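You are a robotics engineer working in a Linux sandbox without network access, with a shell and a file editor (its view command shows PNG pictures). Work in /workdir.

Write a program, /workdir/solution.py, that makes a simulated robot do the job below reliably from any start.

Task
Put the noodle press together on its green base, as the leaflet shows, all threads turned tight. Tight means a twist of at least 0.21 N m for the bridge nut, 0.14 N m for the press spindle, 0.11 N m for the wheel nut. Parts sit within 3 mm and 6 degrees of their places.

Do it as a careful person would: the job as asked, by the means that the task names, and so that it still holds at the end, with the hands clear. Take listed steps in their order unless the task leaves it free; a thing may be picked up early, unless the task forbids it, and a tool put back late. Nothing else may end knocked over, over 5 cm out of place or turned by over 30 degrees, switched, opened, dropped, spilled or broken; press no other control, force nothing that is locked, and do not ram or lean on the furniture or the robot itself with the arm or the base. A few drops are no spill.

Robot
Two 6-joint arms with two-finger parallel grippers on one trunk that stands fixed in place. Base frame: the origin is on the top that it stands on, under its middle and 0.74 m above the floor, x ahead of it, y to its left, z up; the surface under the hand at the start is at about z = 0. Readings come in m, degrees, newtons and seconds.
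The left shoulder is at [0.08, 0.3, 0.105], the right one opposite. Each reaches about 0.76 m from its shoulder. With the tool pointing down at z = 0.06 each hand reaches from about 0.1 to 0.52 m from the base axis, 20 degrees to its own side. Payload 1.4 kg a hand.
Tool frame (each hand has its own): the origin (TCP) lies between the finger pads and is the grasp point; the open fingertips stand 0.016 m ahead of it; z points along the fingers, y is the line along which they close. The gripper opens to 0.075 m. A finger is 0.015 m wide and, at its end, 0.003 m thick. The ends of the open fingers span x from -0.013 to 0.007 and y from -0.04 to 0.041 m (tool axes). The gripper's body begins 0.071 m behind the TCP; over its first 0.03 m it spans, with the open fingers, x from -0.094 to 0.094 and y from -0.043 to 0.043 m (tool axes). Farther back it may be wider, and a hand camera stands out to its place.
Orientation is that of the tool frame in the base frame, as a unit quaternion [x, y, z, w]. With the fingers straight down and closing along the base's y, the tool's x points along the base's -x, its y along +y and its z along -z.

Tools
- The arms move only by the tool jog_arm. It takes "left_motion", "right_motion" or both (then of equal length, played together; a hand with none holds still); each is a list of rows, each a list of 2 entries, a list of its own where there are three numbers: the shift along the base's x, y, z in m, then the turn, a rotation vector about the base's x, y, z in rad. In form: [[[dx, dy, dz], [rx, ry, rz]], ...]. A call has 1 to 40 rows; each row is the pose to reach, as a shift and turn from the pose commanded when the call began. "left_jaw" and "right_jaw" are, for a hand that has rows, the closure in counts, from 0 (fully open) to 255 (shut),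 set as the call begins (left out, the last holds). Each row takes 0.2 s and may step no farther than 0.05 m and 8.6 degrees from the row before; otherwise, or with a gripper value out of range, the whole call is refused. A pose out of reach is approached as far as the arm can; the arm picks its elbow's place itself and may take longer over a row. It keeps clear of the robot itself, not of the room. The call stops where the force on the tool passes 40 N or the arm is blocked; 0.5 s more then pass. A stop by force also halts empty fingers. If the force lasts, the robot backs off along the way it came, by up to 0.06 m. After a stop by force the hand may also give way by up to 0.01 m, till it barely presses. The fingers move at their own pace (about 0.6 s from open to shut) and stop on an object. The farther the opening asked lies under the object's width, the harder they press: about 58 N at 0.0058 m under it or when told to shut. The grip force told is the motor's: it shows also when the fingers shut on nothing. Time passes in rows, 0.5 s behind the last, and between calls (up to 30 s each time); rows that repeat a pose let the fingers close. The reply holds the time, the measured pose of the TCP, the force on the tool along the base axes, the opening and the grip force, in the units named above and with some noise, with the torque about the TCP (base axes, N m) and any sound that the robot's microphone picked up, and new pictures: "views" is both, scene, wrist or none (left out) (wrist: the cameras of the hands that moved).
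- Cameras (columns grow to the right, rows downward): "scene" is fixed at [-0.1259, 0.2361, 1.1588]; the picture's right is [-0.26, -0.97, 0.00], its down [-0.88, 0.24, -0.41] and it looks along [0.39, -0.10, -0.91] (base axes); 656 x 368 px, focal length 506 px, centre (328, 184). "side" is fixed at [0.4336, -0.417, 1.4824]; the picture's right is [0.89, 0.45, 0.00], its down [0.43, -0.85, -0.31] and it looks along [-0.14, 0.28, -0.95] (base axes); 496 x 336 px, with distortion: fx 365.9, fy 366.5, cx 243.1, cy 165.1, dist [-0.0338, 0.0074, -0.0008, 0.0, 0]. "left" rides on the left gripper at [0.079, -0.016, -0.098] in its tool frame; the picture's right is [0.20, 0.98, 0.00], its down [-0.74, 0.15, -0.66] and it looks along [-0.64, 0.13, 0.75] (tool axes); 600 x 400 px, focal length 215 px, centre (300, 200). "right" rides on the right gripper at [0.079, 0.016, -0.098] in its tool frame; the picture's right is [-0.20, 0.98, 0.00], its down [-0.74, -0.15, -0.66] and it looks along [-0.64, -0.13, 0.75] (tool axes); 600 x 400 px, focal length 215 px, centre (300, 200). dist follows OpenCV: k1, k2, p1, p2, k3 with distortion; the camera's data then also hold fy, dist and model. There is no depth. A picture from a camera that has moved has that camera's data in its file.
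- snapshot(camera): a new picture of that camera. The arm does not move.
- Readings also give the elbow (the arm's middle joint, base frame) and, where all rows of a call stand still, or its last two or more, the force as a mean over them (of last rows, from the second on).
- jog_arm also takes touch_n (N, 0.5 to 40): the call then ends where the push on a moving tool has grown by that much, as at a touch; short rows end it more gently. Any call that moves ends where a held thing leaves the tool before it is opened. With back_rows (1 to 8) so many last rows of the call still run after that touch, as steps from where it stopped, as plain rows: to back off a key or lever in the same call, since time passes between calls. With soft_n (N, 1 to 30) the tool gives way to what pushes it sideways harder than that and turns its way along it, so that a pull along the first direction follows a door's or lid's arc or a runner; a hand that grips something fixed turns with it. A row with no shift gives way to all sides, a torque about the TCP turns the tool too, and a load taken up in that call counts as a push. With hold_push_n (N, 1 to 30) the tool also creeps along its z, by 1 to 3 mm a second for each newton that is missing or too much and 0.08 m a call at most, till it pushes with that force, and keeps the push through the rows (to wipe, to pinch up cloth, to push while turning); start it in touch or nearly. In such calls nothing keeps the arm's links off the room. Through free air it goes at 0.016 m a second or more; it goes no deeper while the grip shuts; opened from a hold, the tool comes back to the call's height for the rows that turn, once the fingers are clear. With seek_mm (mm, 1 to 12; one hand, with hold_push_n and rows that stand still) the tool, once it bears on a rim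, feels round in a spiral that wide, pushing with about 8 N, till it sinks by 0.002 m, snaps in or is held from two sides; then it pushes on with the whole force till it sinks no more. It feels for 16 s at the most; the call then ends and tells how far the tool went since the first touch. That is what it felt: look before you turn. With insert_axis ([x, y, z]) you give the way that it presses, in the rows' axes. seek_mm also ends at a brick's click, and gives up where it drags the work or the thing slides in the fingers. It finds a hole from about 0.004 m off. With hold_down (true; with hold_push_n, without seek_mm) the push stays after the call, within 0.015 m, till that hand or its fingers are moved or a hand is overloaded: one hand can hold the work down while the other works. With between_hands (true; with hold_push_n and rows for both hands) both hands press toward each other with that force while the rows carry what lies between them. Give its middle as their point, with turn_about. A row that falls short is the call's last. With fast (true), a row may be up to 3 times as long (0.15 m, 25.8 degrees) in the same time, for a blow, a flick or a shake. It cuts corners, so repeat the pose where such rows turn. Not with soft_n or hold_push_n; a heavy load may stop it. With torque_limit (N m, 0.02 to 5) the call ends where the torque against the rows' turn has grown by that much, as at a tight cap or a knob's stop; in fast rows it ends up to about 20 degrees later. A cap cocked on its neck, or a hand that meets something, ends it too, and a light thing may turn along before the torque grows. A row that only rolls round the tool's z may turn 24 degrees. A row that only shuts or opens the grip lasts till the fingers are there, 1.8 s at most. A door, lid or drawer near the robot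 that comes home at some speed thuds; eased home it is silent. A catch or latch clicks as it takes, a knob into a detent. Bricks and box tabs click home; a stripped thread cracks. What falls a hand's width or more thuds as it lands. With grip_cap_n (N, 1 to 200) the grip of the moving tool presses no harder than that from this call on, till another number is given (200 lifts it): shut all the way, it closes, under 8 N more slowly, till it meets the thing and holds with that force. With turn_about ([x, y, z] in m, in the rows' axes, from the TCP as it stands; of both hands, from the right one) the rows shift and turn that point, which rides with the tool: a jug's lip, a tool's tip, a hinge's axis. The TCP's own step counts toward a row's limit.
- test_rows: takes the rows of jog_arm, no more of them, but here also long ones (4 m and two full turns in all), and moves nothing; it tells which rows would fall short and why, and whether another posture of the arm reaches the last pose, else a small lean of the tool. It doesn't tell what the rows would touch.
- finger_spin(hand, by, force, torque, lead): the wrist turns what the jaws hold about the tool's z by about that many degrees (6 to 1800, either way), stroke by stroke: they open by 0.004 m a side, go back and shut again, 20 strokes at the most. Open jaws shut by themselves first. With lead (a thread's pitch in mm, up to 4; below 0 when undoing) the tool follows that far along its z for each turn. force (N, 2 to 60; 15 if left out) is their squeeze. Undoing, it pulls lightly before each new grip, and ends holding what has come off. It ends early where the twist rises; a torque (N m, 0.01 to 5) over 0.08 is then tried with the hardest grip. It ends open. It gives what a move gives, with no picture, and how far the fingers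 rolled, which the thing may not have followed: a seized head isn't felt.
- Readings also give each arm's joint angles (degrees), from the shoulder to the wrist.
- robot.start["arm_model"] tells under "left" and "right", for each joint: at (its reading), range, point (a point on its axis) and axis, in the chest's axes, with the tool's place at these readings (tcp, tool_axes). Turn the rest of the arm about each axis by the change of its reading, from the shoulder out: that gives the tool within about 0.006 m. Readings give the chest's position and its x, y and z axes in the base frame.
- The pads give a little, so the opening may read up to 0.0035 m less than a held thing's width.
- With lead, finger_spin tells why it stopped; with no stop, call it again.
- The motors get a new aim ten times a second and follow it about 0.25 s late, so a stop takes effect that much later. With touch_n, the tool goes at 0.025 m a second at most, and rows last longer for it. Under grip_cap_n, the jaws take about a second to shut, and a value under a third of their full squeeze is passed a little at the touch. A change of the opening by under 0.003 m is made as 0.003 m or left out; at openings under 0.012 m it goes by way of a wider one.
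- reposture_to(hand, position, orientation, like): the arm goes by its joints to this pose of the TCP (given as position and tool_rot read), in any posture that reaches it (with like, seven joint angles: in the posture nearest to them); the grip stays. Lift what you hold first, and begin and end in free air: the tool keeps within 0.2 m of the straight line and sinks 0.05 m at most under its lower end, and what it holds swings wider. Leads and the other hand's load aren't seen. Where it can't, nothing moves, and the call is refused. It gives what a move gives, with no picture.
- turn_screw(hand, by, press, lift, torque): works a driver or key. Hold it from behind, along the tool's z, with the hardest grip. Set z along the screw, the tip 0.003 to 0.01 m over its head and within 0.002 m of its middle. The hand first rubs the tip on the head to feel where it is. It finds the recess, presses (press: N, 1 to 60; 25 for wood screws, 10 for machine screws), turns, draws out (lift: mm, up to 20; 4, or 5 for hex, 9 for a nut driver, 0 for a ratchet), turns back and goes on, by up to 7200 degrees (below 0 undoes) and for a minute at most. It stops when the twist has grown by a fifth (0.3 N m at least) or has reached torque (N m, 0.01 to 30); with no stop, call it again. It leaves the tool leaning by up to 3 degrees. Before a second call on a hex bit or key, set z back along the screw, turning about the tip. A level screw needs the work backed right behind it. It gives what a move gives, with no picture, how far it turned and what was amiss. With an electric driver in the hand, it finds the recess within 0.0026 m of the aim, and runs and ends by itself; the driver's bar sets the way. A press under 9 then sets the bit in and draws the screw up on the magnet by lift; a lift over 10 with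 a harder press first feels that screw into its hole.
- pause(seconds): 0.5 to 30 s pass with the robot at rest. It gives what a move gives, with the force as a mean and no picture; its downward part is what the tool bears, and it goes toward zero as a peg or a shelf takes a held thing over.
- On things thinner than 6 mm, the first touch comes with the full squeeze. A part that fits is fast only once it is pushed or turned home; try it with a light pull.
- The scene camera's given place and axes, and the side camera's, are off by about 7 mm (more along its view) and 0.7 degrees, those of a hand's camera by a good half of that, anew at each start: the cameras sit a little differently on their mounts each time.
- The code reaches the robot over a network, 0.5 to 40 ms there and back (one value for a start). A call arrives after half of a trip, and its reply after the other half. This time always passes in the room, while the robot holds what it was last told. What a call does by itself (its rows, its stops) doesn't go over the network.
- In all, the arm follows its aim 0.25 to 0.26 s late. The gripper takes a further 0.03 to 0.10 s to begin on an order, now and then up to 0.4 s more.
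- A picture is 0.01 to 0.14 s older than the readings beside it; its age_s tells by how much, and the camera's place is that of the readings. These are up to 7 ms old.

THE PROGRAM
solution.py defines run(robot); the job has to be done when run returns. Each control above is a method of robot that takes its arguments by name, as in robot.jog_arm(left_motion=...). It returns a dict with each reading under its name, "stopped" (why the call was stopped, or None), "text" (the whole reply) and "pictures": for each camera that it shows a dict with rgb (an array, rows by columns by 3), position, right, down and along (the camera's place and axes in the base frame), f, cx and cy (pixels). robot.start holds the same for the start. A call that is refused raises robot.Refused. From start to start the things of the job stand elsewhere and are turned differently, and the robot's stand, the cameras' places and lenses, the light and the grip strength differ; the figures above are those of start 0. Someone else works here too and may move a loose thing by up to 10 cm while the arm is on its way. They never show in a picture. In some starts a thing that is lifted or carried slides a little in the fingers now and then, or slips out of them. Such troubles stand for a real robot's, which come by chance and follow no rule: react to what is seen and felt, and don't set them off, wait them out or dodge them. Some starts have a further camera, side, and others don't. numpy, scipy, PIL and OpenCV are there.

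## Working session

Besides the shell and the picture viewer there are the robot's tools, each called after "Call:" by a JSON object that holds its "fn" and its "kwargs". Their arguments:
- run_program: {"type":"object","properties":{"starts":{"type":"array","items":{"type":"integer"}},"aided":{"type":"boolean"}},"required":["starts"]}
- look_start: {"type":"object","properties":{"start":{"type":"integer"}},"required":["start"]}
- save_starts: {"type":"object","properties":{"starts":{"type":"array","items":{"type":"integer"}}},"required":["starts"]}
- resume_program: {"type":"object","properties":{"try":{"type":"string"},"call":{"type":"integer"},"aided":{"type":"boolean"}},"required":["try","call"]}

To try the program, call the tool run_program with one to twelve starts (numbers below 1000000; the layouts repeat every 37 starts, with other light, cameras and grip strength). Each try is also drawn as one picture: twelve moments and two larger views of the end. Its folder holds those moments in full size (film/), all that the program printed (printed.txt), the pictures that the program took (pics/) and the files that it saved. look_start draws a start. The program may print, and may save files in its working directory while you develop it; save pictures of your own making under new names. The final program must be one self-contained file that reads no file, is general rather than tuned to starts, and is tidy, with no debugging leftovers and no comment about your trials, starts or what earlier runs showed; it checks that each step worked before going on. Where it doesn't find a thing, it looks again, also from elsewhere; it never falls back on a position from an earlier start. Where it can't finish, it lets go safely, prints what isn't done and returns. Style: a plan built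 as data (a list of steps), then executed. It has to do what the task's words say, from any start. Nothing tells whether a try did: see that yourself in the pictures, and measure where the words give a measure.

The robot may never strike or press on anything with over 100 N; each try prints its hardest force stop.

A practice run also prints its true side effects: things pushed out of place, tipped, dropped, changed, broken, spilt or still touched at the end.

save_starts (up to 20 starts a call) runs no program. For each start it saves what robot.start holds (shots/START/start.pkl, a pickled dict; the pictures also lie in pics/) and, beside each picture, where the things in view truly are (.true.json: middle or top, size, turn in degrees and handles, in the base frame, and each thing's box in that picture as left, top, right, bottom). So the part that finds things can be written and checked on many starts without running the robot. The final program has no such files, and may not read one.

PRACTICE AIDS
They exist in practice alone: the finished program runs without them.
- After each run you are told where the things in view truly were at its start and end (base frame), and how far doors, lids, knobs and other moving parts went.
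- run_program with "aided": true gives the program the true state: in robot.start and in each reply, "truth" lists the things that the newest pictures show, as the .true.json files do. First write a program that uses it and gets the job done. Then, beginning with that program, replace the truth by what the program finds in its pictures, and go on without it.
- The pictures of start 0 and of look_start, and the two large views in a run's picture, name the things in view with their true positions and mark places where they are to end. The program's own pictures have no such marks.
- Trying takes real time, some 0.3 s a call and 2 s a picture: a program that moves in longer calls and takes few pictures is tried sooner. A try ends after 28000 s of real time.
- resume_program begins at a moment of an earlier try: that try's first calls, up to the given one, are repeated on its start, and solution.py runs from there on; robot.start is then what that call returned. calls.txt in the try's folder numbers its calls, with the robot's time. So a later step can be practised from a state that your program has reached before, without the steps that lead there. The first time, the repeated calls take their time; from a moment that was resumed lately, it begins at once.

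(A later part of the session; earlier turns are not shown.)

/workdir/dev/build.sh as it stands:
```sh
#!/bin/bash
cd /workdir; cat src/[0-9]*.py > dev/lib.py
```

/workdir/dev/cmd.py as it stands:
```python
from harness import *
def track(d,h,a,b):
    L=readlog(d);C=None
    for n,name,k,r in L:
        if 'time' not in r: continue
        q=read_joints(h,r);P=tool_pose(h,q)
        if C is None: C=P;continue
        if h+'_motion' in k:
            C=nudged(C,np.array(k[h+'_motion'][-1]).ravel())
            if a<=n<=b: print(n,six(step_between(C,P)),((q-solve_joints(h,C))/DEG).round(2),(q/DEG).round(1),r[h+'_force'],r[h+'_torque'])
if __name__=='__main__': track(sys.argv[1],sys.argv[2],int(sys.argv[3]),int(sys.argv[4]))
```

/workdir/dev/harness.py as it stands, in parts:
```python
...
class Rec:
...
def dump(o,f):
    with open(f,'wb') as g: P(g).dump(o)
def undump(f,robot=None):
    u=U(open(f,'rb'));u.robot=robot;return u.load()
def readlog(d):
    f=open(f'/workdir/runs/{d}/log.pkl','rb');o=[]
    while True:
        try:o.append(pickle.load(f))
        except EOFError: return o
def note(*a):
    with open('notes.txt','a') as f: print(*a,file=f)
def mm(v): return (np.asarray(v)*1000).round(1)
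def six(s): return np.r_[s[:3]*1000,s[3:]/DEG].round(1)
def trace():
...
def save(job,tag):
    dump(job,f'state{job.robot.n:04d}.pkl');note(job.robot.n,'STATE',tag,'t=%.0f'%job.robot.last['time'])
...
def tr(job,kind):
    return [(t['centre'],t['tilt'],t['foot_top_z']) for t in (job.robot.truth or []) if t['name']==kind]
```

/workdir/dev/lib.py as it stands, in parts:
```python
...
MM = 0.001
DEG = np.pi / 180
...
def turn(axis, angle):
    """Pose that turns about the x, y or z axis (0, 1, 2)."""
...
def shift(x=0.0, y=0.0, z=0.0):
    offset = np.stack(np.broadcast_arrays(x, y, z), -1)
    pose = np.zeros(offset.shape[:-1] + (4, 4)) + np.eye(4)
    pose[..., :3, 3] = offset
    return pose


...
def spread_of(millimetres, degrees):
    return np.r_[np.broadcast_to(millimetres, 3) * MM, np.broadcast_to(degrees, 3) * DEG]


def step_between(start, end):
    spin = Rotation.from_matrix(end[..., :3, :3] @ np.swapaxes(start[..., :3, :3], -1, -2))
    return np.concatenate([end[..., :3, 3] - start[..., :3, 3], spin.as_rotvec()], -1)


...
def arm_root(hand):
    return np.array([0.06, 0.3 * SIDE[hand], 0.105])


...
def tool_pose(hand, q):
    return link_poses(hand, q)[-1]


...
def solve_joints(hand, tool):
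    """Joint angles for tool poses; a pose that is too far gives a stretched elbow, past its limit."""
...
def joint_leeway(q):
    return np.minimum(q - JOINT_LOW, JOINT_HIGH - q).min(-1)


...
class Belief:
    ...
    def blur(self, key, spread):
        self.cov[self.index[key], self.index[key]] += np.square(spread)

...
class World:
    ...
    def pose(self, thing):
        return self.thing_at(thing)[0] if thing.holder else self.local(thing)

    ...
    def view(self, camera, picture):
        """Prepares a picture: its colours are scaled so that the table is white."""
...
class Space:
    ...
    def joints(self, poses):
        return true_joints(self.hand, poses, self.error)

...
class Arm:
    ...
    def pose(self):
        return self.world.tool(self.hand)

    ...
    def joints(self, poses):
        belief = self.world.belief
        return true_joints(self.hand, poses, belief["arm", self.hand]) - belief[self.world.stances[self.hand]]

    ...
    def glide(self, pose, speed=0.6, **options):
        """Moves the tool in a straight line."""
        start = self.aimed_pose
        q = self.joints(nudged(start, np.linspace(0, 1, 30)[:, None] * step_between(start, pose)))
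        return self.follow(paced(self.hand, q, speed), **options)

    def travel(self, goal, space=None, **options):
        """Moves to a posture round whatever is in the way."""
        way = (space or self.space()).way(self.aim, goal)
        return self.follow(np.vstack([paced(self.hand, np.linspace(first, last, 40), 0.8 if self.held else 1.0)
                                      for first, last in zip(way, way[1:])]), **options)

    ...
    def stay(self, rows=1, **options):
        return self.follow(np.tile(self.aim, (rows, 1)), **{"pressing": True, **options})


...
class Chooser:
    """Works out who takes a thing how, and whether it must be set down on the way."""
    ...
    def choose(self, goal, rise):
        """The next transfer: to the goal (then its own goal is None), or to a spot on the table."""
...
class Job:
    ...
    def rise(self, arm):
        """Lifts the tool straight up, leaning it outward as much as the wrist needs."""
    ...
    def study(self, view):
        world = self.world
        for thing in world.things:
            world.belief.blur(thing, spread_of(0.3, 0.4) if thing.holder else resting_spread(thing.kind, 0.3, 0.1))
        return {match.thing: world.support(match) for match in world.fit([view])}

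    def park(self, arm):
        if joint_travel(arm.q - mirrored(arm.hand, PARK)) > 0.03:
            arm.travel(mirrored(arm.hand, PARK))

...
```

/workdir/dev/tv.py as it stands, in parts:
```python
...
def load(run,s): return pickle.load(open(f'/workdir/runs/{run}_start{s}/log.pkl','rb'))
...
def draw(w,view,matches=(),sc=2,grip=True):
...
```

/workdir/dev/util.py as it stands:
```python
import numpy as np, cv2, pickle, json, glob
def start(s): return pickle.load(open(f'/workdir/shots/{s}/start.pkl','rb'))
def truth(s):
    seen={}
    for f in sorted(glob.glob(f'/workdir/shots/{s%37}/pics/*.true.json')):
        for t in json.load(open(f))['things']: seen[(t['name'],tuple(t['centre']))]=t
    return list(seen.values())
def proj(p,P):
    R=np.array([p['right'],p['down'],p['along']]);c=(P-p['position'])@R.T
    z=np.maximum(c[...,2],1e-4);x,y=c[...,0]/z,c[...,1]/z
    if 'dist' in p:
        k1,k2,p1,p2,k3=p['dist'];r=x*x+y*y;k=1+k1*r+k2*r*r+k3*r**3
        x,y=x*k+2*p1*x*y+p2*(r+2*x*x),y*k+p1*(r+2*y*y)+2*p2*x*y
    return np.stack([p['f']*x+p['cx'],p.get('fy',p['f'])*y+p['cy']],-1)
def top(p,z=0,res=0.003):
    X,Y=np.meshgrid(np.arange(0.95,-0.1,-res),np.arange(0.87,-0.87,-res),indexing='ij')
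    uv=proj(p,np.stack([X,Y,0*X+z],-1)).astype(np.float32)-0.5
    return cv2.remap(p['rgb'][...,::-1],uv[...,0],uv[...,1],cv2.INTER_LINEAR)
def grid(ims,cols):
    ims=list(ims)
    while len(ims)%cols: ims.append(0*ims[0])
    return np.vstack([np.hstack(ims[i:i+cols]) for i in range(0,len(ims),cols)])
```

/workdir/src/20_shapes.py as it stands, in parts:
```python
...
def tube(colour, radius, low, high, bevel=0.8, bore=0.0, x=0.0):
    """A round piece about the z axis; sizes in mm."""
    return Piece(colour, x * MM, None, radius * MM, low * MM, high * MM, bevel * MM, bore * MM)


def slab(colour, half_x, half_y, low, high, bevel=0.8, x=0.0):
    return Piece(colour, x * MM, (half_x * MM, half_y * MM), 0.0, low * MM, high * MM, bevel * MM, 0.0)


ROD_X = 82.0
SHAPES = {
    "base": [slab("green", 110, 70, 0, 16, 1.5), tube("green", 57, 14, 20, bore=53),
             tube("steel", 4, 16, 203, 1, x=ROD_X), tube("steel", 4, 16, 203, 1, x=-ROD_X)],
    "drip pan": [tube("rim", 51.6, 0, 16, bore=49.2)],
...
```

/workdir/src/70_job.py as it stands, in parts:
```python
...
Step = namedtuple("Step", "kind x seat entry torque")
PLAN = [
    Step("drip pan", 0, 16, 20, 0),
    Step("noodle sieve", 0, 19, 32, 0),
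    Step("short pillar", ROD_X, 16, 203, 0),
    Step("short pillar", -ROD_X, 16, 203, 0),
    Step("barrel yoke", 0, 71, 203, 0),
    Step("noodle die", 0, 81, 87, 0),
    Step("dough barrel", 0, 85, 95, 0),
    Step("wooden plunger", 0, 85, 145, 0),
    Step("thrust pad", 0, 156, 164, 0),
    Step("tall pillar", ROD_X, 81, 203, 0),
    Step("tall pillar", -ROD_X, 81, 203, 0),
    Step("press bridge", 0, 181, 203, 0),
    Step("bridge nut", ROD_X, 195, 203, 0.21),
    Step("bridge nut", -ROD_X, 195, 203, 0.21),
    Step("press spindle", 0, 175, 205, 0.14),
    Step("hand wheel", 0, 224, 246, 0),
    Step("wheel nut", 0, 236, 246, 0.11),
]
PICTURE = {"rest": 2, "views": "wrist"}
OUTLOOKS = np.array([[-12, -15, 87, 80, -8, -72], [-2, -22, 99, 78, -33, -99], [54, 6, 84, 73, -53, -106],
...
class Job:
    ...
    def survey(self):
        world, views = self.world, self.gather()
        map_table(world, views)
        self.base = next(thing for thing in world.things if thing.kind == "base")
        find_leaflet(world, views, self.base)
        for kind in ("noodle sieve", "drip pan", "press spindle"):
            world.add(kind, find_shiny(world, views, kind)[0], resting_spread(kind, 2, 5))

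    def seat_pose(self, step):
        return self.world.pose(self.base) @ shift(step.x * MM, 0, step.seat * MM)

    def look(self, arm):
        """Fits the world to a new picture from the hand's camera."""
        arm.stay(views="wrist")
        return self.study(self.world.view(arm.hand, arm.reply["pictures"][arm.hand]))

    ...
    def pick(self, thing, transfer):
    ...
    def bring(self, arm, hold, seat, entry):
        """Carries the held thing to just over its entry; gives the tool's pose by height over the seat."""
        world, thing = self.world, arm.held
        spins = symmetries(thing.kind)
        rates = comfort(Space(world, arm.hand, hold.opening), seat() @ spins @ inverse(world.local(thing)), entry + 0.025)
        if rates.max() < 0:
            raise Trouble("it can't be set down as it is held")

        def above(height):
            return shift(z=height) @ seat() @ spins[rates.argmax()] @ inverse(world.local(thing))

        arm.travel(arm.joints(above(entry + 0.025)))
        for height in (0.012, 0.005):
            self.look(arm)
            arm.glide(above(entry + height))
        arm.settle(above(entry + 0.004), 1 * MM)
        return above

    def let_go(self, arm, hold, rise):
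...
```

```bash
cd /workdir; mv dev/cmd.py dev/lag.py; python - <<'E'
import re
s=open('src/20_shapes.py').read()
s=s.replace('''[slab("green", 110, 70, 0, 16, 1.5), tube("green", 57, 14, 20, bore=53),
             tube("steel", 4, 16, 203, 1, x=ROD_X), tube("steel", 4, 16, 203, 1, x=-ROD_X)]''','''[slab("green", 110, 70, 4, 18, 1.5), tube("green", 57, 16, 22, bore=53),
             tube("steel", 4, 18, 211, 1, x=ROD_X), tube("steel", 4, 18, 211, 1, x=-ROD_X)]''')
open('src/20_shapes.py','w').write(s)
s=open('src/70_job.py').read()
a=s.index('PLAN = [');b=s.index('PICTURE')
s=s[:a]+'''PLAN = [
    Step("drip pan", 0, 18, 22, 0),
    Step("noodle sieve", 0, 21, 35, 0),
    Step("short pillar", ROD_X, 18, 211, 0),
    Step("short pillar", -ROD_X, 18, 211, 0),
    Step("barrel yoke", 0, 73, 211, 0),
    Step("noodle die", 0, 83, 89, 0),
    Step("dough barrel", 0, 87, 97, 0),
    Step("wooden plunger", 0, 87, 147, 0),
    Step("thrust pad", 0, 158, 166, 0),
    Step("tall pillar", ROD_X, 83, 211, 0),
    Step("tall pillar", -ROD_X, 83, 211, 0),
    Step("press bridge", 0, 183, 211, 0),
    Step("bridge nut", ROD_X, 197, 211, 0.21),
    Step("bridge nut", -ROD_X, 197, 211, 0.21),
    Step("press spindle", 0, 177, 207, 0.14),
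    Step("hand wheel", 0, 226, 248, 0),
    Step("wheel nut", 0, 238, 248, 0.11),
]
'''+s[b:]
s=s.replace('''        arm.travel(arm.joints(above(entry + 0.025)))
''','''        arm.travel(arm.joints(above(entry + 0.025)))
        world.belief.blur(thing, spread_of(1.5, 3))
''')
open('src/70_job.py','w').write(s)
E
cat > dev/exp.py <<'E'
from harness import *
def sink(job,arm,above,e):
    h=e+0.004
    while h>-0.03:
        h-=0.004 if h>e-0.008 or h<0.012 else min(0.04,h-0.008)
        arm.glide(above(h),0.3);d=step_between(above(0),arm.pose);F=arm.reply[arm.hand+'_force']
        if h>e-0.012 or h<0.009: note(job.robot.n,mm(h),six(d),F)
        if F[2]>6: break
    return d[2]
def fetch(job,step):
    w=job.world
    thing=job.focus=[t for t in w.things if t.kind==step.kind and t not in job.done][0];job.done.append(thing)
    entry=(step.entry-step.seat)*MM
    while True:
        t=time.time();x=job.x=Chooser(w,thing).choose(job.seat_pose(step),entry+0.025)
        note('choose',step.kind,x.hand,round(np.degrees(np.arccos(-x.hold.pose[2,2]))),x.goal is not None,round(time.time()-t,1))
        arm=job.pick(thing,x);note('width',arm.opening,tr(job,step.kind));save(job,'picked')
        if x.goal is None: return arm,x,entry
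        above=job.bring(arm,x.hold,lambda:x.goal,0);sink(job,arm,above,0);job.let_go(arm,x.hold,0.04)
def steps(job,a,b):
    for step in PLAN[a:b]:
        arm,x,e=fetch(job,step);thing=arm.held
        above=job.bring(arm,x.hold,lambda:job.seat_pose(step),e);save(job,'brought')
        d=sink(job,arm,above,e)
        if d>0.012:
            arm.stay(hold_push_n=8,seek_mm=5,insert_axis=[0,0,-1],pressing=False);note(arm.reply['text'][:400]);d=sink(job,arm,above,step_between(above(0),arm.pose)[2]-0.004)
        if d>0.012: job.look(arm);return
        job.let_go(arm,x.hold,e+0.01);note(tr(job,step.kind),six(step_between(job.seat_pose(step),job.world.pose(thing))));save(job,'placed')
E
cat > solution.py <<'E'
import sys; sys.path.insert(0,'/workdir/dev')
from exp import *
def run(robot):
    trace();job=Job(Rec(robot));job.survey();job.done=[];save(job,'survey')
    steps(job,0,12)
E
bash dev/build.sh
```

```text
(no output)
```

Call:
{"fn": "run_program", "kwargs": {"starts": [0,4,5,9], "aided": true}}

```text
start 0: the program crashed; ended at 353 s after 210 calls; force stops 0; side effects: none; picture: runs/009_start0/film.png
truly, at the start (base frame, m): drip pan middle [0.304, 0.275, 0.009], turned 25.0 degrees; noodle sieve middle [0.206, 0.447, 0.013], turned -155.0 degrees; barrel yoke middle [0.443, 0.292, 0.008], turned -87.0 degrees; noodle die middle [0.074, -0.165, 0.007], turned -35.0 degrees; dough barrel middle [0.33, -0.222, 0.03], turned 107.0 degrees; wooden plunger middle [0.403, -0.358, 0.04], turned -112.0 degrees; thrust pad middle [0.479, 0.019, 0.009], turned -75.0 degrees; press bridge middle [0.562, 0.441, 0.012], turned 86.0 degrees; short pillar middle [0.238, 0.049, 0.028], turned 26.0 degrees; tall pillar middle [0.404, -0.146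, 0.05], turned -67.0 degrees; short pillar middle [0.192, 0.15, 0.028], turned -34.0 degrees; tall pillar middle [0.488, -0.184, 0.05], turned -98.0 degrees; hand wheel middle [0.453, 0.463, 0.006], turned -85.0 degrees; bridge nut middle [0.562, -0.225, 0.01], turned 114.0 degrees; bridge nut middle [0.302, -0.34, 0.01], turned -99.0 degrees; press spindle middle [0.614, -0.33, 0.013], turned -3.0 degrees
truly, at the end (base frame, m): drip pan middle [0.36, 0.049, 0.027], turned -30.0 degrees; noodle sieve middle [0.359, 0.049, 0.034], turned 55.0 degrees; barrel yoke middle [0.361, 0.049, 0.081], turned -90.0 degrees; noodle die middle [0.074, -0.165, 0.007], turned -35.0 degrees; dough barrel middle [0.33, -0.222, 0.03], turned 107.0 degrees; wooden plunger middle [0.403, -0.358, 0.04], turned -112.0 degrees; thrust pad middle [0.479, 0.019, 0.009], turned -75.0 degrees; press bridge middle [0.562, 0.441, 0.012], turned 86.0 degrees; short pillar middle [0.36, 0.133, 0.046], turned 13.0 degrees; tall pillar middle [0.404, -0.146, 0.05], turned -67.0 degrees; short pillar middle [0.361, -0.031, 0.046], turned -66.0 degrees; tall pillar middle [0.488, -0.184, 0.05], turned -98.0 degrees; hand wheel middle [0.453, 0.463, 0.006], turned -85.0 degrees; bridge nut middle [0.562, -0.225, 0.01], turned 114.0 degrees; bridge nut middle [0.302, -0.34, 0.01], turned -99.0 degrees; press spindle middle [0.614, -0.33, 0.013], turned -3.0 degrees
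Traceback (most recent call last):
  File "solution.py", line 5, in run
    steps(job,0,12)
    ~~~~~^^^^^^^^^^
  File "/workdir/dev/exp.py", line 22, in steps
    arm,x,e=fetch(job,step);thing=arm.held
            ~~~~~^^^^^^^^^^
  File "/workdir/dev/exp.py", line 17, in fetch
    arm=job.pick(thing,x);note('width',arm.opening,tr(job,step.kind));save(job,'picked')
  File "/workdir/dev/lib.py", line 1525, in pick
    raise Trouble("the fingers missed it")
lib.Trouble: the fingers missed it

start 4: the program crashed; ended at 89 s after 26 calls; force stops 0; side effects: none; picture: runs/009_start4/film.png
truly, at the start (base frame, m): drip pan middle [0.179, -0.045, 0.009], turned -95.0 degrees; noodle sieve middle [0.154, 0.465, 0.013], turned -11.0 degrees; barrel yoke middle [0.395, 0.247, 0.008], turned -17.0 degrees; noodle die middle [0.201, 0.091, 0.007], turned -37.0 degrees; dough barrel middle [0.326, -0.196, 0.03], turned 130.0 degrees; wooden plunger middle [0.249, -0.386, 0.04], turned 163.0 degrees; thrust pad middle [0.236, -0.202, 0.009], turned 137.0 degrees; press bridge middle [0.253, 0.35, 0.012], turned 173.0 degrees; short pillar middle [0.503, -0.171, 0.028], turned 101.0 degrees; tall pillar middle [0.403, -0.092, 0.05], turned -94.0 degrees; short pillar middle [0.413, -0.465, 0.028], turned -79.0 degrees; tall pillar middle [0.49, -0.101, 0.05], turned -122.0 degrees; hand wheel middle [0.48, 0.408, 0.006], turned 100.0 degrees; bridge nut middle [0.304, -0.111, 0.01], turned 82.0 degrees; bridge nut middle [0.54, -0.402, 0.01], turned -176.0 degrees; press spindle middle [0.153, -0.173, 0.013], turned 173.0 degrees
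truly, at the end (base frame, m): drip pan middle [0.179, -0.045, 0.009], turned -95.0 degrees; noodle sieve middle [0.154, 0.465, 0.013], turned -11.0 degrees; barrel yoke middle [0.395, 0.247, 0.008], turned -17.0 degrees; noodle die middle [0.201, 0.091, 0.007], turned -37.0 degrees; dough barrel middle [0.326, -0.196, 0.03], turned 130.0 degrees; wooden plunger middle [0.249, -0.386, 0.04], turned 163.0 degrees; thrust pad middle [0.236, -0.202, 0.009], turned 137.0 degrees; press bridge middle [0.253, 0.35, 0.012], turned 173.0 degrees; short pillar middle [0.503, -0.171, 0.028], turned 101.0 degrees; tall pillar middle [0.403, -0.092, 0.05], turned -94.0 degrees; short pillar middle [0.413, -0.465, 0.028], turned -79.0 degrees; tall pillar middle [0.49, -0.101, 0.05], turned -122.0 degrees; hand wheel middle [0.48, 0.408, 0.006], turned 100.0 degrees; bridge nut middle [0.304, -0.111, 0.01], turned 82.0 degrees; bridge nut middle [0.54, -0.402, 0.01], turned -176.0 degrees; press spindle middle [0.153, -0.173, 0.013], turned 173.0 degrees
Traceback (most recent call last):
  File "solution.py", line 5, in run
    steps(job,0,12)
    ~~~~~^^^^^^^^^^
  File "/workdir/dev/exp.py", line 22, in steps
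    arm,x,e=fetch(job,step);thing=arm.held
            ~~~~~^^^^^^^^^^
  File "/workdir/dev/exp.py", line 17, in fetch
    arm=job.pick(thing,x);note('width',arm.opening,tr(job,step.kind));save(job,'picked')
  File "/workdir/dev/lib.py", line 1518, in pick
    raise Trouble("it isn't where it was")
lib.Trouble: it isn't where it was

start 5: the program crashed; ended at 89 s after 26 calls; force stops 0; side effects: none; picture: runs/009_start5/film.png
truly, at the start (base frame, m): drip pan middle [0.182, 0.074, 0.009], turned 171.0 degrees; noodle sieve middle [0.216, 0.27, 0.013], turned 26.0 degrees; barrel yoke middle [0.383, 0.203, 0.008], turned -109.0 degrees; noodle die middle [0.358, -0.222, 0.007], turned 88.0 degrees; dough barrel middle [0.151, -0.554, 0.03], turned -56.0 degrees; wooden plunger middle [0.247, -0.438, 0.04], turned -41.0 degrees; thrust pad middle [0.449, -0.551, 0.009], turned 163.0 degrees; press bridge middle [0.522, 0.256, 0.012], turned -114.0 degrees; short pillar middle [0.275, -0.53, 0.028], turned 81.0 degrees; tall pillar middle [0.506, -0.193, 0.05], turned -102.0 degrees; short pillar middle [0.214, -0.277, 0.028], turned -107.0 degrees; tall pillar middle [0.353, -0.34, 0.05], turned -104.0 degrees; hand wheel middle [0.391, 0.467, 0.006], turned 1.0 degrees; bridge nut middle [0.539, -0.465, 0.01], turned 21.0 degrees; bridge nut middle [0.496, -0.271, 0.01], turned -26.0 degrees; press spindle middle [0.17, -0.061, 0.013], turned -163.0 degrees
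truly, at the end (base frame, m): drip pan middle [0.182, 0.074, 0.009], turned 171.0 degrees; noodle sieve middle [0.216, 0.27, 0.013], turned 26.0 degrees; barrel yoke middle [0.383, 0.203, 0.008], turned -109.0 degrees; noodle die middle [0.358, -0.222, 0.007], turned 88.0 degrees; dough barrel middle [0.151, -0.554, 0.03], turned -56.0 degrees; wooden plunger middle [0.247, -0.438, 0.04], turned -41.0 degrees; thrust pad middle [0.449, -0.551, 0.009], turned 163.0 degrees; press bridge middle [0.522, 0.256, 0.012], turned -114.0 degrees; short pillar middle [0.275, -0.53, 0.028], turned 81.0 degrees; tall pillar middle [0.506, -0.193, 0.05], turned -102.0 degrees; short pillar middle [0.214, -0.277, 0.028], turned -107.0 degrees; tall pillar middle [0.353, -0.34, 0.05], turned -104.0 degrees; hand wheel middle [0.391, 0.467, 0.006], turned 1.0 degrees; bridge nut middle [0.539, -0.465, 0.01], turned 21.0 degrees; bridge nut middle [0.496, -0.271, 0.01], turned -26.0 degrees; press spindle middle [0.17, -0.061, 0.013], turned -163.0 degrees
Traceback (most recent call last):
  File "solution.py", line 5, in run
    steps(job,0,12)
    ~~~~~^^^^^^^^^^
  File "/workdir/dev/exp.py", line 22, in steps
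    arm,x,e=fetch(job,step);thing=arm.held
            ~~~~~^^^^^^^^^^
  File "/workdir/dev/exp.py", line 17, in fetch
    arm=job.pick(thing,x);note('width',arm.opening,tr(job,step.kind));save(job,'picked')
  File "/workdir/dev/lib.py", line 1518, in pick
    raise Trouble("it isn't where it was")
lib.Trouble: it isn't where it was

start 9: the program crashed; ended at 86 s after 24 calls; force stops 0; side effects: none; picture: runs/009_start9/film.png
truly, at the start (base frame, m): drip pan middle [0.205, 0.116, 0.009], turned 153.0 degrees; noodle sieve middle [0.222, 0.314, 0.013], turned -69.0 degrees; barrel yoke middle [0.374, 0.292, 0.008], turned 94.0 degrees; noodle die middle [0.607, -0.348, 0.007], turned -127.0 degrees; dough barrel middle [0.238, -0.413, 0.03], turned 127.0 degrees; wooden plunger middle [0.345, -0.157, 0.04], turned 156.0 degrees; thrust pad middle [0.194, -0.184, 0.009], turned 30.0 degrees; press bridge middle [0.498, 0.379, 0.012], turned -97.0 degrees; short pillar middle [0.484, 0.016, 0.028], turned 180.0 degrees; tall pillar middle [0.466, -0.182, 0.05], turned -88.0 degrees; short pillar middle [0.167, -0.046, 0.028], turned -61.0 degrees; tall pillar middle [0.516, -0.207, 0.05], turned -84.0 degrees; hand wheel middle [0.337, 0.51, 0.006], turned -111.0 degrees; bridge nut middle [0.577, -0.177, 0.01], turned 55.0 degrees; bridge nut middle [0.242, -0.2, 0.01], turned 152.0 degrees; press spindle middle [0.318, -0.254, 0.013], turned 151.0 degrees
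truly, at the end (base frame, m): drip pan middle [0.205, 0.116, 0.009], turned 153.0 degrees; noodle sieve middle [0.222, 0.314, 0.013], turned -69.0 degrees; barrel yoke middle [0.374, 0.292, 0.008], turned 94.0 degrees; noodle die middle [0.607, -0.348, 0.007], turned -127.0 degrees; dough barrel middle [0.238, -0.413, 0.03], turned 127.0 degrees; wooden plunger middle [0.345, -0.157, 0.04], turned 156.0 degrees; thrust pad middle [0.194, -0.184, 0.009], turned 30.0 degrees; press bridge middle [0.498, 0.379, 0.012], turned -97.0 degrees; short pillar middle [0.484, 0.016, 0.028], turned 180.0 degrees; tall pillar middle [0.466, -0.182, 0.05], turned -88.0 degrees; short pillar middle [0.167, -0.046, 0.028], turned -61.0 degrees; tall pillar middle [0.516, -0.207, 0.05], turned -84.0 degrees; hand wheel middle [0.337, 0.51, 0.006], turned -111.0 degrees; bridge nut middle [0.577, -0.177, 0.01], turned 55.0 degrees; bridge nut middle [0.242, -0.2, 0.01], turned 152.0 degrees; press spindle middle [0.318, -0.254, 0.013], turned 151.0 degrees
Traceback (most recent call last):
  File "solution.py", line 5, in run
    steps(job,0,12)
    ~~~~~^^^^^^^^^^
  File "/workdir/dev/exp.py", line 22, in steps
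    arm,x,e=fetch(job,step);thing=arm.held
            ~~~~~^^^^^^^^^^
  File "/workdir/dev/exp.py", line 17, in fetch
    arm=job.pick(thing,x);note('width',arm.opening,tr(job,step.kind));save(job,'picked')
  File "/workdir/dev/lib.py", line 1518, in pick
    raise Trouble("it isn't where it was")
lib.Trouble: it isn't where it was
```

```bash
cd /workdir; export OMP_NUM_THREADS=1; sed -n '/choose short/,$p' runs/009_start0/notes.txt | tail -52 | cut -c1-150; grep look runs/009_start{4,5,9}/notes.txt; cat > dev/lk.py <<'E'
# lk.py scale cols run:n ...   replays looks and draws them; crop option via env C=x0,y0,x1,y1
import sys; sys.path.insert(0,'/workdir/dev')
from harness import *
from tv import draw,grid
def replay(d,n):
    w,h,p=undump(f'/workdir/runs/{d}/look{int(n):04d}.pkl');j=Job.__new__(Job);j.world=w;v=w.view(h,p);got=[];old=w.fit
    def fit(*a,**k): got.append(old(*a,**k));return got[-1]
    w.fit=fit;j.study(v);del w.fit;return w,v,got[-1]
def items(args):
    for a in args:
        if ':' in a: d,a=a.split(':');d=d.replace('.','_start')
        yield d,a
if __name__=='__main__':
    ims=[];sc=float(sys.argv[1]);C=[int(float(x)*sc) for x in os.environ.get('C','0,0,600,400').split(',')]
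    for d,n in items(sys.argv[3:]):
        w,v,ms=replay(d,n)
        if os.environ.get('RAW'): w.things=[];ms=[]
        im=np.ascontiguousarray(draw(w,v,ms,sc,False)[C[1]:C[3],C[0]:C[2]]);cv2.putText(im,d[9:]+':'+n,(4,14),0,.5,(0,255,255));ims.append(im)
    cv2.imwrite('/workdir/v/a.png',grid(ims,int(sys.argv[2])))
E
C=130,130,470,360 python dev/lk.py 1.6 3 009.4:24 26 009.5:26 009.9:24 009.0:208 206
```

```text
119 -12.0 [ 0.5  1.8 -1.5  0.6 -0.4  0. ] [-3.2, -4.8, 8.9]
122 look right short pillar sup 0.90 base 0.13 
124 look right short pillar sup -1.00 base 0.90 
[([0.36, 0.133, 0.046], 0, [0.018, 0.073]), ([0.192, 0.15, 0.028], 0, [0.0, 0.055])] [  1.    2.1   1.7   1.2  -0.2 -99.8]
124 STATE placed t=237
choose short pillar right 58 False 0.2
127 look right short pillar sup 0.97 base 0.50 
129 look right short pillar sup 0.98 base 0.58 
134 look right short pillar sup 0.97 base 0.56 
138 look right short pillar sup 0.91 base 0.53 [ 0.   0.3 -0.3  0.1  0.7 -0.2]
width 0.0222 [([0.36, 0.133, 0.046], 0, [0.018, 0.073]), ([0.191, 0.148, 0.076], 1, [0.048, 0.103])]
138 STATE picked t=253
140 look right short pillar sup 0.98 base 0.82 [ 0.   0.  -0.1  0.1 -0.2 -0. ]
142 look right short pillar sup 0.96 base 0.85 [ 0.  -0.   0.   0.1  0.1  0.1]
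144 STATE brought t=261
145 193.0 [ -1.9  -0.1 193.2   0.2  -0.4   0.4] [0.0, -0.2, -1.2]
146 189.0 [ -0.4  -0.7 192.3   0.2  -0.3   0.1] [0.1, -0.3, 0.0]
147 185.0 [  0.9   0.1 184.9  -0.   -0.1   0. ] [0.2, -0.1, 0.2]
152 8.0 [ 0.5 -0.   7.6 -0.2  0.2 -0.1] [-0.5, 0.3, 0.9]
153 4.0 [ 0.1  0.3  3.1  0.1 -0.1 -0. ] [0.8, 0.3, 0.1]
154 0.0 [-0.1  0.6  1.9  0.3 -0.3  0. ] [0.7, 0.3, 0.0]
155 -4.0 [ 1.1  0.3  1.3  0.4 -0.5 -0.1] [-2.7, -2.9, 6.6]
158 look right short pillar sup 0.93 base 0.38 
160 look right short pillar sup -1.00 base 0.81 
[([0.36, 0.133, 0.046], 0, [0.018, 0.073]), ([0.361, -0.031, 0.046], 0, [0.018, 0.073])] [   0.1    0.2    0.5   -0.     0.3 -120.2]
160 STATE placed t=284
choose barrel yoke left 40 False 0.3
164 look left barrel yoke sup 0.70 base 0.66 
166 look left barrel yoke sup 0.63 base 0.47 
168 look left barrel yoke sup 0.70 base 0.35 
172 look left barrel yoke sup 0.70 base 0.70 [ 1.2  0.2 -0.8 -3.  -0.2 -2.7]
width 0.0661 [([0.435, 0.293, 0.047], 2, [0.037, 0.056])]
172 STATE picked t=303
174 look left barrel yoke sup 0.89 base 0.80 [ 0.2 -0.1 -0.3  0.2 -0.   0. ]
176 look left barrel yoke sup 0.89 base 0.77 [-0.   0.2  0.1 -0.1 -0.1  0.1]
180 STATE brought t=314
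181 138.0 [  0.   -0.5 140.   -0.2  -0.1  -0.1] [0.5, -0.7, 0.2]
182 134.0 [  0.4   0.4 134.5   0.    0.    0.1] [-0.7, 0.4, 0.1]
183 130.0 [ -0.   -0.1 127.8   0.3   0.2   0. ] [0.4, -0.3, -1.1]
187 6.0 [ 0.1  0.3  5.8 -0.2 -0.2 -0. ] [0.0, -0.7, -0.7]
188 2.0 [-0.4 -0.9  1.5 -0.2 -0.1 -0.3] [-0.3, 0.3, -0.4]
189 -2.0 [ 0.5 -0.1  0.5 -0.1  0.  -0.1] [-0.8, -0.3, 0.2]
190 -6.0 [ 0.7 -0.2  0.3 -0.3 -0.2 -0.1] [-1.8, 0.7, 4.2]
191 -10.0 [ 0.4 -1.1 -0.  -0.6 -0.6 -0. ] [-3.7, 3.1, 8.8]
194 look left barrel yoke sup 0.70 base 0.80 
196 look left barrel yoke sup 0.54 base 0.70 
[([0.361, 0.049, 0.081], 0, [0.073, 0.089])] [ 0.3 -0.6  1.2 -0.  -0.2  0.5]
196 STATE placed t=334
choose noodle die right 30 False 0.1
200 look right noodle die sup 0.69 base 0.72 
202 look right noodle die sup 0.74 base 0.73 
208 look right noodle die sup 0.75 base 0.70 
runs/009_start4/notes.txt:24 look right drip pan sup 0.53 base 0.74 
runs/009_start4/notes.txt:26 look right drip pan sup 0.36 base 0.64 
runs/009_start5/notes.txt:24 look left drip pan sup 0.44 base 0.67 
runs/009_start5/notes.txt:26 look left drip pan sup 0.21 base 0.59 
runs/009_start9/notes.txt:24 look left drip pan sup 0.39 base 0.76 Traceback (most recent call last):
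  File "/workdir/dev/lk.py", line 16, in <module>
    w,v,ms=replay(d,n)
           ~~~~~~^^^^^
  File "/workdir/dev/lk.py", line 6, in replay
    w,h,p=undump(f'/workdir/runs/{d}/look{int(n):04d}.pkl');j=Job.__new__(Job);j.world=w;v=w.view(h,p);got=[];old=w.fit
          ~~~~~~^^^^^^^^^^^^^^^^^^^^^^^^^^^^^^^^^^^^^^^^^^^
  File "/workdir/dev/harness.py", line 24, in undump
    u=U(open(f,'rb'));u.robot=robot;return u.load()
        ~~~~^^^^^^^^
FileNotFoundError: [Errno 2] No such file or directory: '/workdir/runs/009_start0/look0206.pkl'
```

```bash
cd /workdir; export OMP_NUM_THREADS=1; C=130,130,470,360 python dev/lk.py 1.7 3 009.4:26 009.5:26 009.9:24 009.0:208 168 176; cd dev; python lag.py 009_start0 right 203 210; python -c "
from harness import *
print([r['right_gripper_width'] for n,a,k,r in readlog('009_start0')[-4:]])"; sed -n '/choose short/,$p' ../runs/009_start0/notes.txt | head -22 | cut -c1-150
```

```text
203 [ -1.6  -4.2 -13.2   5.5  -5.2   1. ] [ 8.25 -8.22  6.27 -2.49 -6.91  5.47] [ 91.  -49.4 148.6  60.2 -17.6  35. ] [0.9, 0.9, 1.2] [-0.02, 0.0, 0.01]
204 [-3.5 -2.2 27.2  5.6 -5.1  1.5] [ 9.13 -8.25 -2.93  6.73 -6.93  5.93] [ 91.  -49.4 148.6  60.2 -17.6  35. ] [0.2, 0.0, 0.9] [0.0, 0.0, -0.04]
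205 [-5.4 -0.2 67.7  5.7 -5.1  1.9] [ 10.03 -10.82 -11.54  17.92  -6.97   6.41] [ 91.  -49.4 148.6  60.2 -17.6  35. ] [0.6, 0.4, 0.6] [-0.03, 0.02, 0.01]
206 [ -7.4   1.7 107.9   5.7  -5.    2.4] [ 10.95 -17.86 -19.35  32.81  -7.     6.91] [ 91.  -49.4 148.7  60.2 -17.6  35. ] [0.4, 0.6, -0.3] [-0.03, -0.01, -0.01]
207 [ -9.3   3.5 148.2   5.7  -4.9   2.8] [ 11.89 -33.06 -25.77  54.5   -7.06   7.43] [ 91.  -49.4 148.7  60.2 -17.6  35. ] [1.0, 1.3, -0.2] [-0.02, 0.02, 0.02]
208 [ -9.3   3.5 148.2   5.7  -4.9   2.8] [ 11.89 -33.06 -25.77  54.5   -7.06   7.43] [ 91.  -49.4 148.7  60.2 -17.6  35. ] [0.2, 0.0, 0.7] [-0.02, 0.03, 0.0]
209 [ -8.4   4.5 148.6   6.   -4.9   2.6] [ 11.39 -33.17 -25.76  54.18  -6.95   7.17] [ 90.5 -49.5 148.7  59.9 -17.5  34.7] [-0.3, 0.0, 0.3] [0.0, -0.02, 0.02]
210 [ -8.4   4.5 148.6   6.   -4.9   2.6] [ 11.39 -33.17 -25.76  54.18  -6.95   7.17] [ 90.5 -49.5 148.7  59.9 -17.5  34.7] [0.3, 0.0, -0.2] [0.0, 0.04, 0.02]
[0.0681, 0.0681, 0.0, 0.0]
choose short pillar right 58 False 0.2
85 look right short pillar sup 0.79 base 0.65 
87 look right short pillar sup 0.96 base 0.60 
91 look right short pillar sup 0.96 base 0.57 
95 look right short pillar sup 0.88 base 0.59 [ 0.4 -0.8 -0.3 -0.1  1.6  0.1]
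width 0.0221 [([0.239, 0.049, 0.072], 1, [0.044, 0.099]), ([0.192, 0.15, 0.028], 0, [0.0, 0.055])]
95 STATE picked t=187
97 look right short pillar sup 1.00 base 0.79 [ 0.2  0.1 -0.4 -0.3 -0.   0. ]
99 look right short pillar sup 1.00 base 0.83 [-0.1 -0.   0.1  0.1  0.   0.1]
104 STATE brought t=198
105 193.0 [  1.1   0.6 194.8   0.   -0.1  -0.1] [0.4, 0.3, 0.1]
106 189.0 [  2.2   0.  193.8   0.6  -0.4  -0.1] [0.4, 0.3, 4.8]
107 185.0 [  0.    0.8 193.    1.2  -0.8   0.2] [-0.7, 0.2, 4.9]
time: 216.3
left_position: [0.2169, 0.4844, 0.2929]
left_tool_rot: [-0.39, 0.845, 0.158, 0.33]
left_force: [0.4, 0.1, -0.1]
left_mean force: [0.13, 0.14, 0.26]
left_torque: [0.01, -0.02, -0.02]
left_gripper_width: 0.0184
left_finger_force: 0.0
left_joint angles: [-49.0, -24.6, 0.0, 90.8, 70.7, 90.9, 0.2]
```

View /workdir/v/a.png

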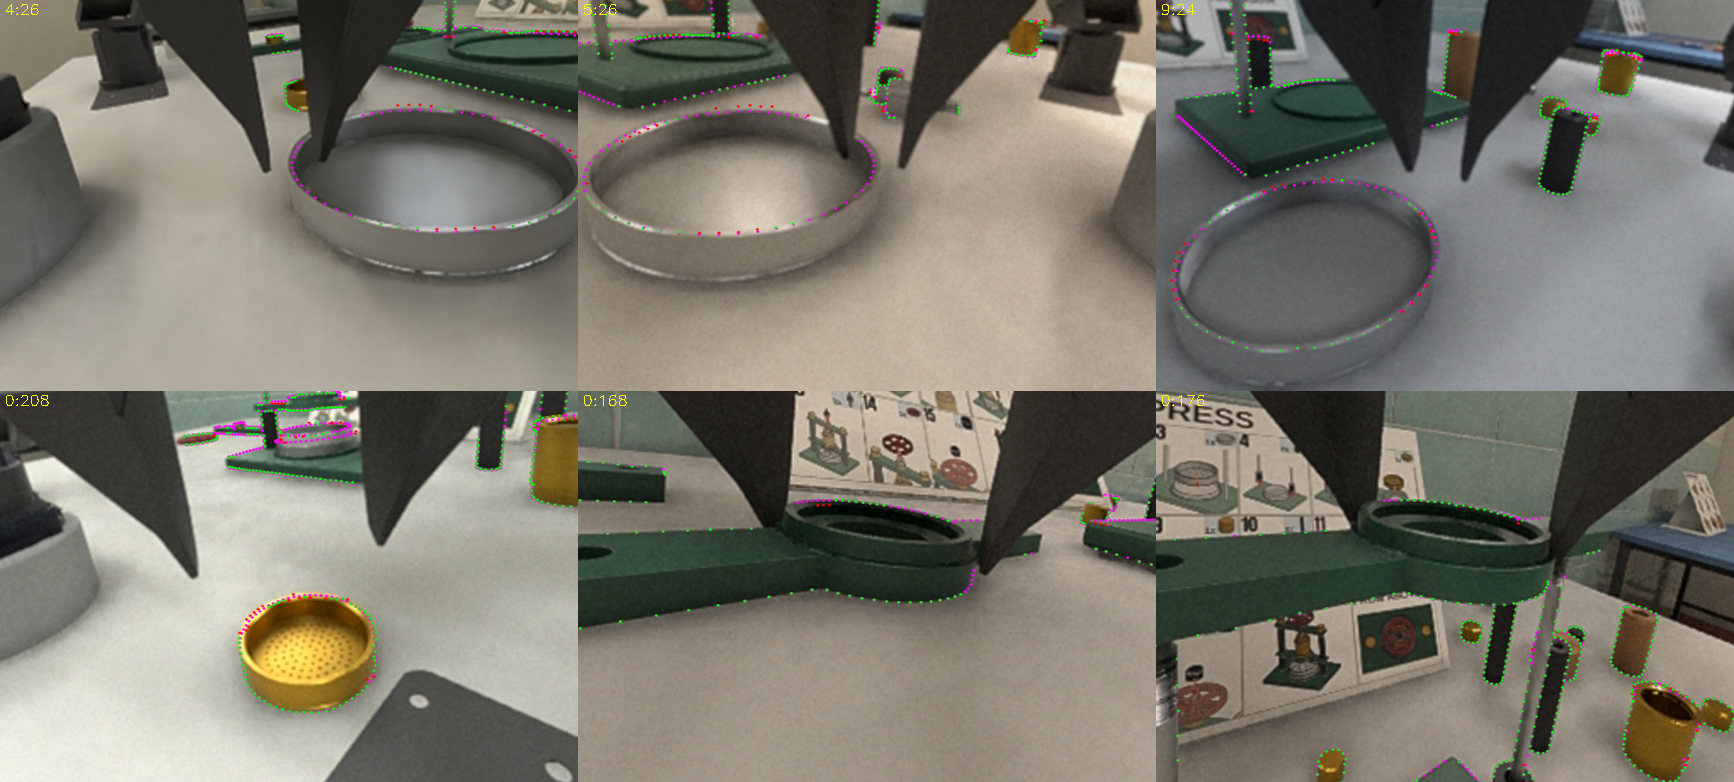

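```bash
cd /workdir/dev; cat >> harness.py <<'E'
def extra(r):
    return ' | '.join(l for l in r['text'].split('\n') if not l.startswith(('time','left_','right_','chest','left joints','right joints')))
E
python -c "
from harness import *
for n,a,k,r in readlog('009_start0'):
    e=extra(r)
    if e and 'views' in k and k['views']=='none' : print(n,r['stopped'],e[:400])
print(readlog('009_start0')[108][3].keys())
"; grep -A40 '^107' ../runs/009_start0/notes.txt | grep '^1[01]' | cut -c1-100
```

```text
109 None the right tool went since the first touch: [-0.0012, -0.0002, -0.1252]
201 None right hand out of reach, approached as far as the arm can: row 3 (row 3: the arm would meet the robot's body; short by 0.014 m and 0.0 degrees)
203 None right hand out of reach, approached as far as the arm can: row 1 (row 1: the arm would meet the robot's body; short by 0.005 m and 0.0 degrees)
204 None right hand out of reach, approached as far as the arm can: row 1 (row 1: the arm would meet the robot's body; short by 0.004 m and 0.0 degrees)
205 None right hand out of reach, approached as far as the arm can: row 1 (row 1: the arm would meet the robot's body; short by 0.005 m and 0.0 degrees)
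206 None right hand out of reach, approached as far as the arm can: row 1 (row 1: the arm would meet the robot's body; short by 0.004 m and 0.0 degrees)
207 None right hand out of reach, approached as far as the arm can: row 1 (row 1: the arm would meet the robot's body; short by 0.004 m and 0.0 degrees)
dict_keys(['stopped', 'text', 'time', 'left_position', 'left_tool_rot', 'left_force', 'left_mean force', 'left_torque', 'left_gripper_width', 'left_finger_force', 'left_joint angles', 'left_elbow', 'right_position', 'right_tool_rot', 'right_force', 'right_mean force', 'right_torque', 'right_gripper_width', 'right_finger_force', 'right_joint angles', 'right_elbow', "right joints allow a turn about the tool's z of", 'the right tool went since the first touch', 'chest position', 'chest axes', 'truth'])
107 185.0 [  0.    0.8 193.    1.2  -0.8   0.2] [-0.7, 0.2, 4.9]
110 62.9 [ 2.5  0.9 67.6  1.  -1.2 -0.1] [-1.4, -0.4, 0.3]
111 58.9 [ 2.2  0.9 67.3  0.6 -0.9 -0.2] [0.2, 1.6, 3.2]
112 54.9 [ 2.1  0.8 61.6  0.6 -0.5 -0.2] [0.0, 0.3, 2.3]
114 8.0 [ 1.1  0.7  3.4  0.2 -0.1 -0. ] [1.2, 2.0, 0.3]
115 4.0 [ 0.7  0.8  3.   0.1 -0.2  0. ] [2.6, 2.2, -1.6]
116 0.0 [ 1.6  0.2  2.9  0.1 -0.1  0. ] [1.1, 2.2, 0.7]
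117 -4.0 [ 0.1  0.7 -0.6  0.5 -0.5  0.2] [0.8, 2.9, 1.3]
118 -8.0 [ 0.3  0.6 -1.   0.4 -0.4  0. ] [0.2, -1.2, 4.9]
119 -12.0 [ 0.5  1.8 -1.5  0.6 -0.4  0. ] [-3.2, -4.8, 8.9]
```

```bash
cd /workdir; cat >> dev/harness.py <<'E'
def guarded(f):
    def run(robot):
        try: f(robot)
        except Exception: note(traceback.format_exc()[-900:])
    return run
E
cat > solution.py <<'E'
import sys; sys.path.insert(0,'/workdir/dev')
from exp import *
@guarded
def run(robot):
    job=Job(Rec(robot));h='right';arm=job.arms[h]
    for a in job.arms.values(): job.rise(a)
    job.park(job.arms['left'])
    q0=np.array([0,-10,100,50,0,0])*DEG;arm.travel(q0);R=np.random.default_rng(1);out=[]
    while len(out)<500:
        az=R.uniform(-2.2,2.2);r=R.uniform(0.08,0.32);p=arm_root(h)*[1,1,0]+[r*np.cos(az),r*np.sin(az),R.uniform(0.01,0.12)]
        P=shift(*p)@turn(2,az+R.uniform(-1.9,1.9))@turn(1,np.pi-R.uniform(-30,65)*DEG);q=solve_joints(h,P)
        if joint_leeway(q)<3*DEG: continue
        Q=np.vstack([np.linspace(arm.q,q,40)]);T=tool_pose(h,Q)
        if np.abs(solve_joints(h,T)-Q).max()>0.01: continue
        t=robot.test_rows(right_motion=step_between(tool_pose(h,arm.q),T).reshape(-1,2,3).tolist())['text']
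        out.append((Q,t))
    pickle.dump(out,open('probe.pkl','wb'))
E
```

```text
(no output)
```

Call:
{"fn": "run_program", "kwargs": {"starts": [0], "aided": true}}

```text
start 0: the program ran to its end; ended at 19 s after 504 calls; force stops 0; side effects: none; picture: runs/010_start0/film.png
truly, at the start (base frame, m): drip pan middle [0.304, 0.275, 0.009], turned 25.0 degrees; noodle sieve middle [0.206, 0.447, 0.013], turned -155.0 degrees; barrel yoke middle [0.443, 0.292, 0.008], turned -87.0 degrees; noodle die middle [0.074, -0.165, 0.007], turned -35.0 degrees; dough barrel middle [0.33, -0.222, 0.03], turned 107.0 degrees; wooden plunger middle [0.403, -0.358, 0.04], turned -112.0 degrees; thrust pad middle [0.479, 0.019, 0.009], turned -75.0 degrees; press bridge middle [0.562, 0.441, 0.012], turned 86.0 degrees; short pillar middle [0.238, 0.049, 0.028], turned 26.0 degrees; tall pillar middle [0.404, -0.146, 0.05], turned -67.0 degrees; short pillar middle [0.192, 0.15, 0.028], turned -34.0 degrees; tall pillar middle [0.488, -0.184, 0.05], turned -98.0 degrees; hand wheel middle [0.453, 0.463, 0.006], turned -85.0 degrees; bridge nut middle [0.562, -0.225, 0.01], turned 114.0 degrees; bridge nut middle [0.302, -0.34, 0.01], turned -99.0 degrees; press spindle middle [0.614, -0.33, 0.013], turned -3.0 degrees
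truly, at the end (base frame, m): drip pan middle [0.304, 0.275, 0.009], turned 25.0 degrees; noodle sieve middle [0.206, 0.447, 0.013], turned -155.0 degrees; barrel yoke middle [0.443, 0.292, 0.008], turned -87.0 degrees; noodle die middle [0.074, -0.165, 0.007], turned -35.0 degrees; dough barrel middle [0.33, -0.222, 0.03], turned 107.0 degrees; wooden plunger middle [0.403, -0.358, 0.04], turned -112.0 degrees; thrust pad middle [0.479, 0.019, 0.009], turned -75.0 degrees; press bridge middle [0.562, 0.441, 0.012], turned 86.0 degrees; short pillar middle [0.238, 0.049, 0.028], turned 26.0 degrees; tall pillar middle [0.404, -0.146, 0.05], turned -67.0 degrees; short pillar middle [0.192, 0.15, 0.028], turned -34.0 degrees; tall pillar middle [0.488, -0.184, 0.05], turned -98.0 degrees; hand wheel middle [0.453, 0.463, 0.006], turned -85.0 degrees; bridge nut middle [0.562, -0.225, 0.01], turned 114.0 degrees; bridge nut middle [0.302, -0.34, 0.01], turned -99.0 degrees; press spindle middle [0.614, -0.33, 0.013], turned -3.0 degrees
```

```bash
cd /workdir; cat runs/010_start0/notes.txt; python -c "
import pickle
o=pickle.load(open('runs/010_start0/probe.pkl','rb'))
for Q,t in o[:8]: print(t[:420]);print()
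"
```

```text
every row is in reach

every row is in reach

right hand would fall short: row 40 (row 40: the arm would meet the robot's body; short by 0.006 m and 2.0 degrees; no clear posture reaches the last pose from here; it does with the tool turned by [-4.0, 15.0, 1.0] degrees about the base axes)

right hand would fall short: row 37, 38, 39, 40 (row 37: the arm would meet the robot's body; short by 0.003 m and 1.0 degrees; no clear posture reaches the last pose from here; it does with the tool turned by [-11.0, 26.0, 10.0] degrees about the base axes)

right hand would fall short: row 37, 38, 39, 40 (row 37: the arm would meet the robot's body; short by 0.012 m and 4.0 degrees; no clear posture reaches the last pose from here; it does with the tool turned by [1.0, -14.0, 6.0] degrees about the base axes)

every row is in reach

every row is in reach

every row is in reach
cat: runs/010_start0/notes.txt: No such file or directory
```

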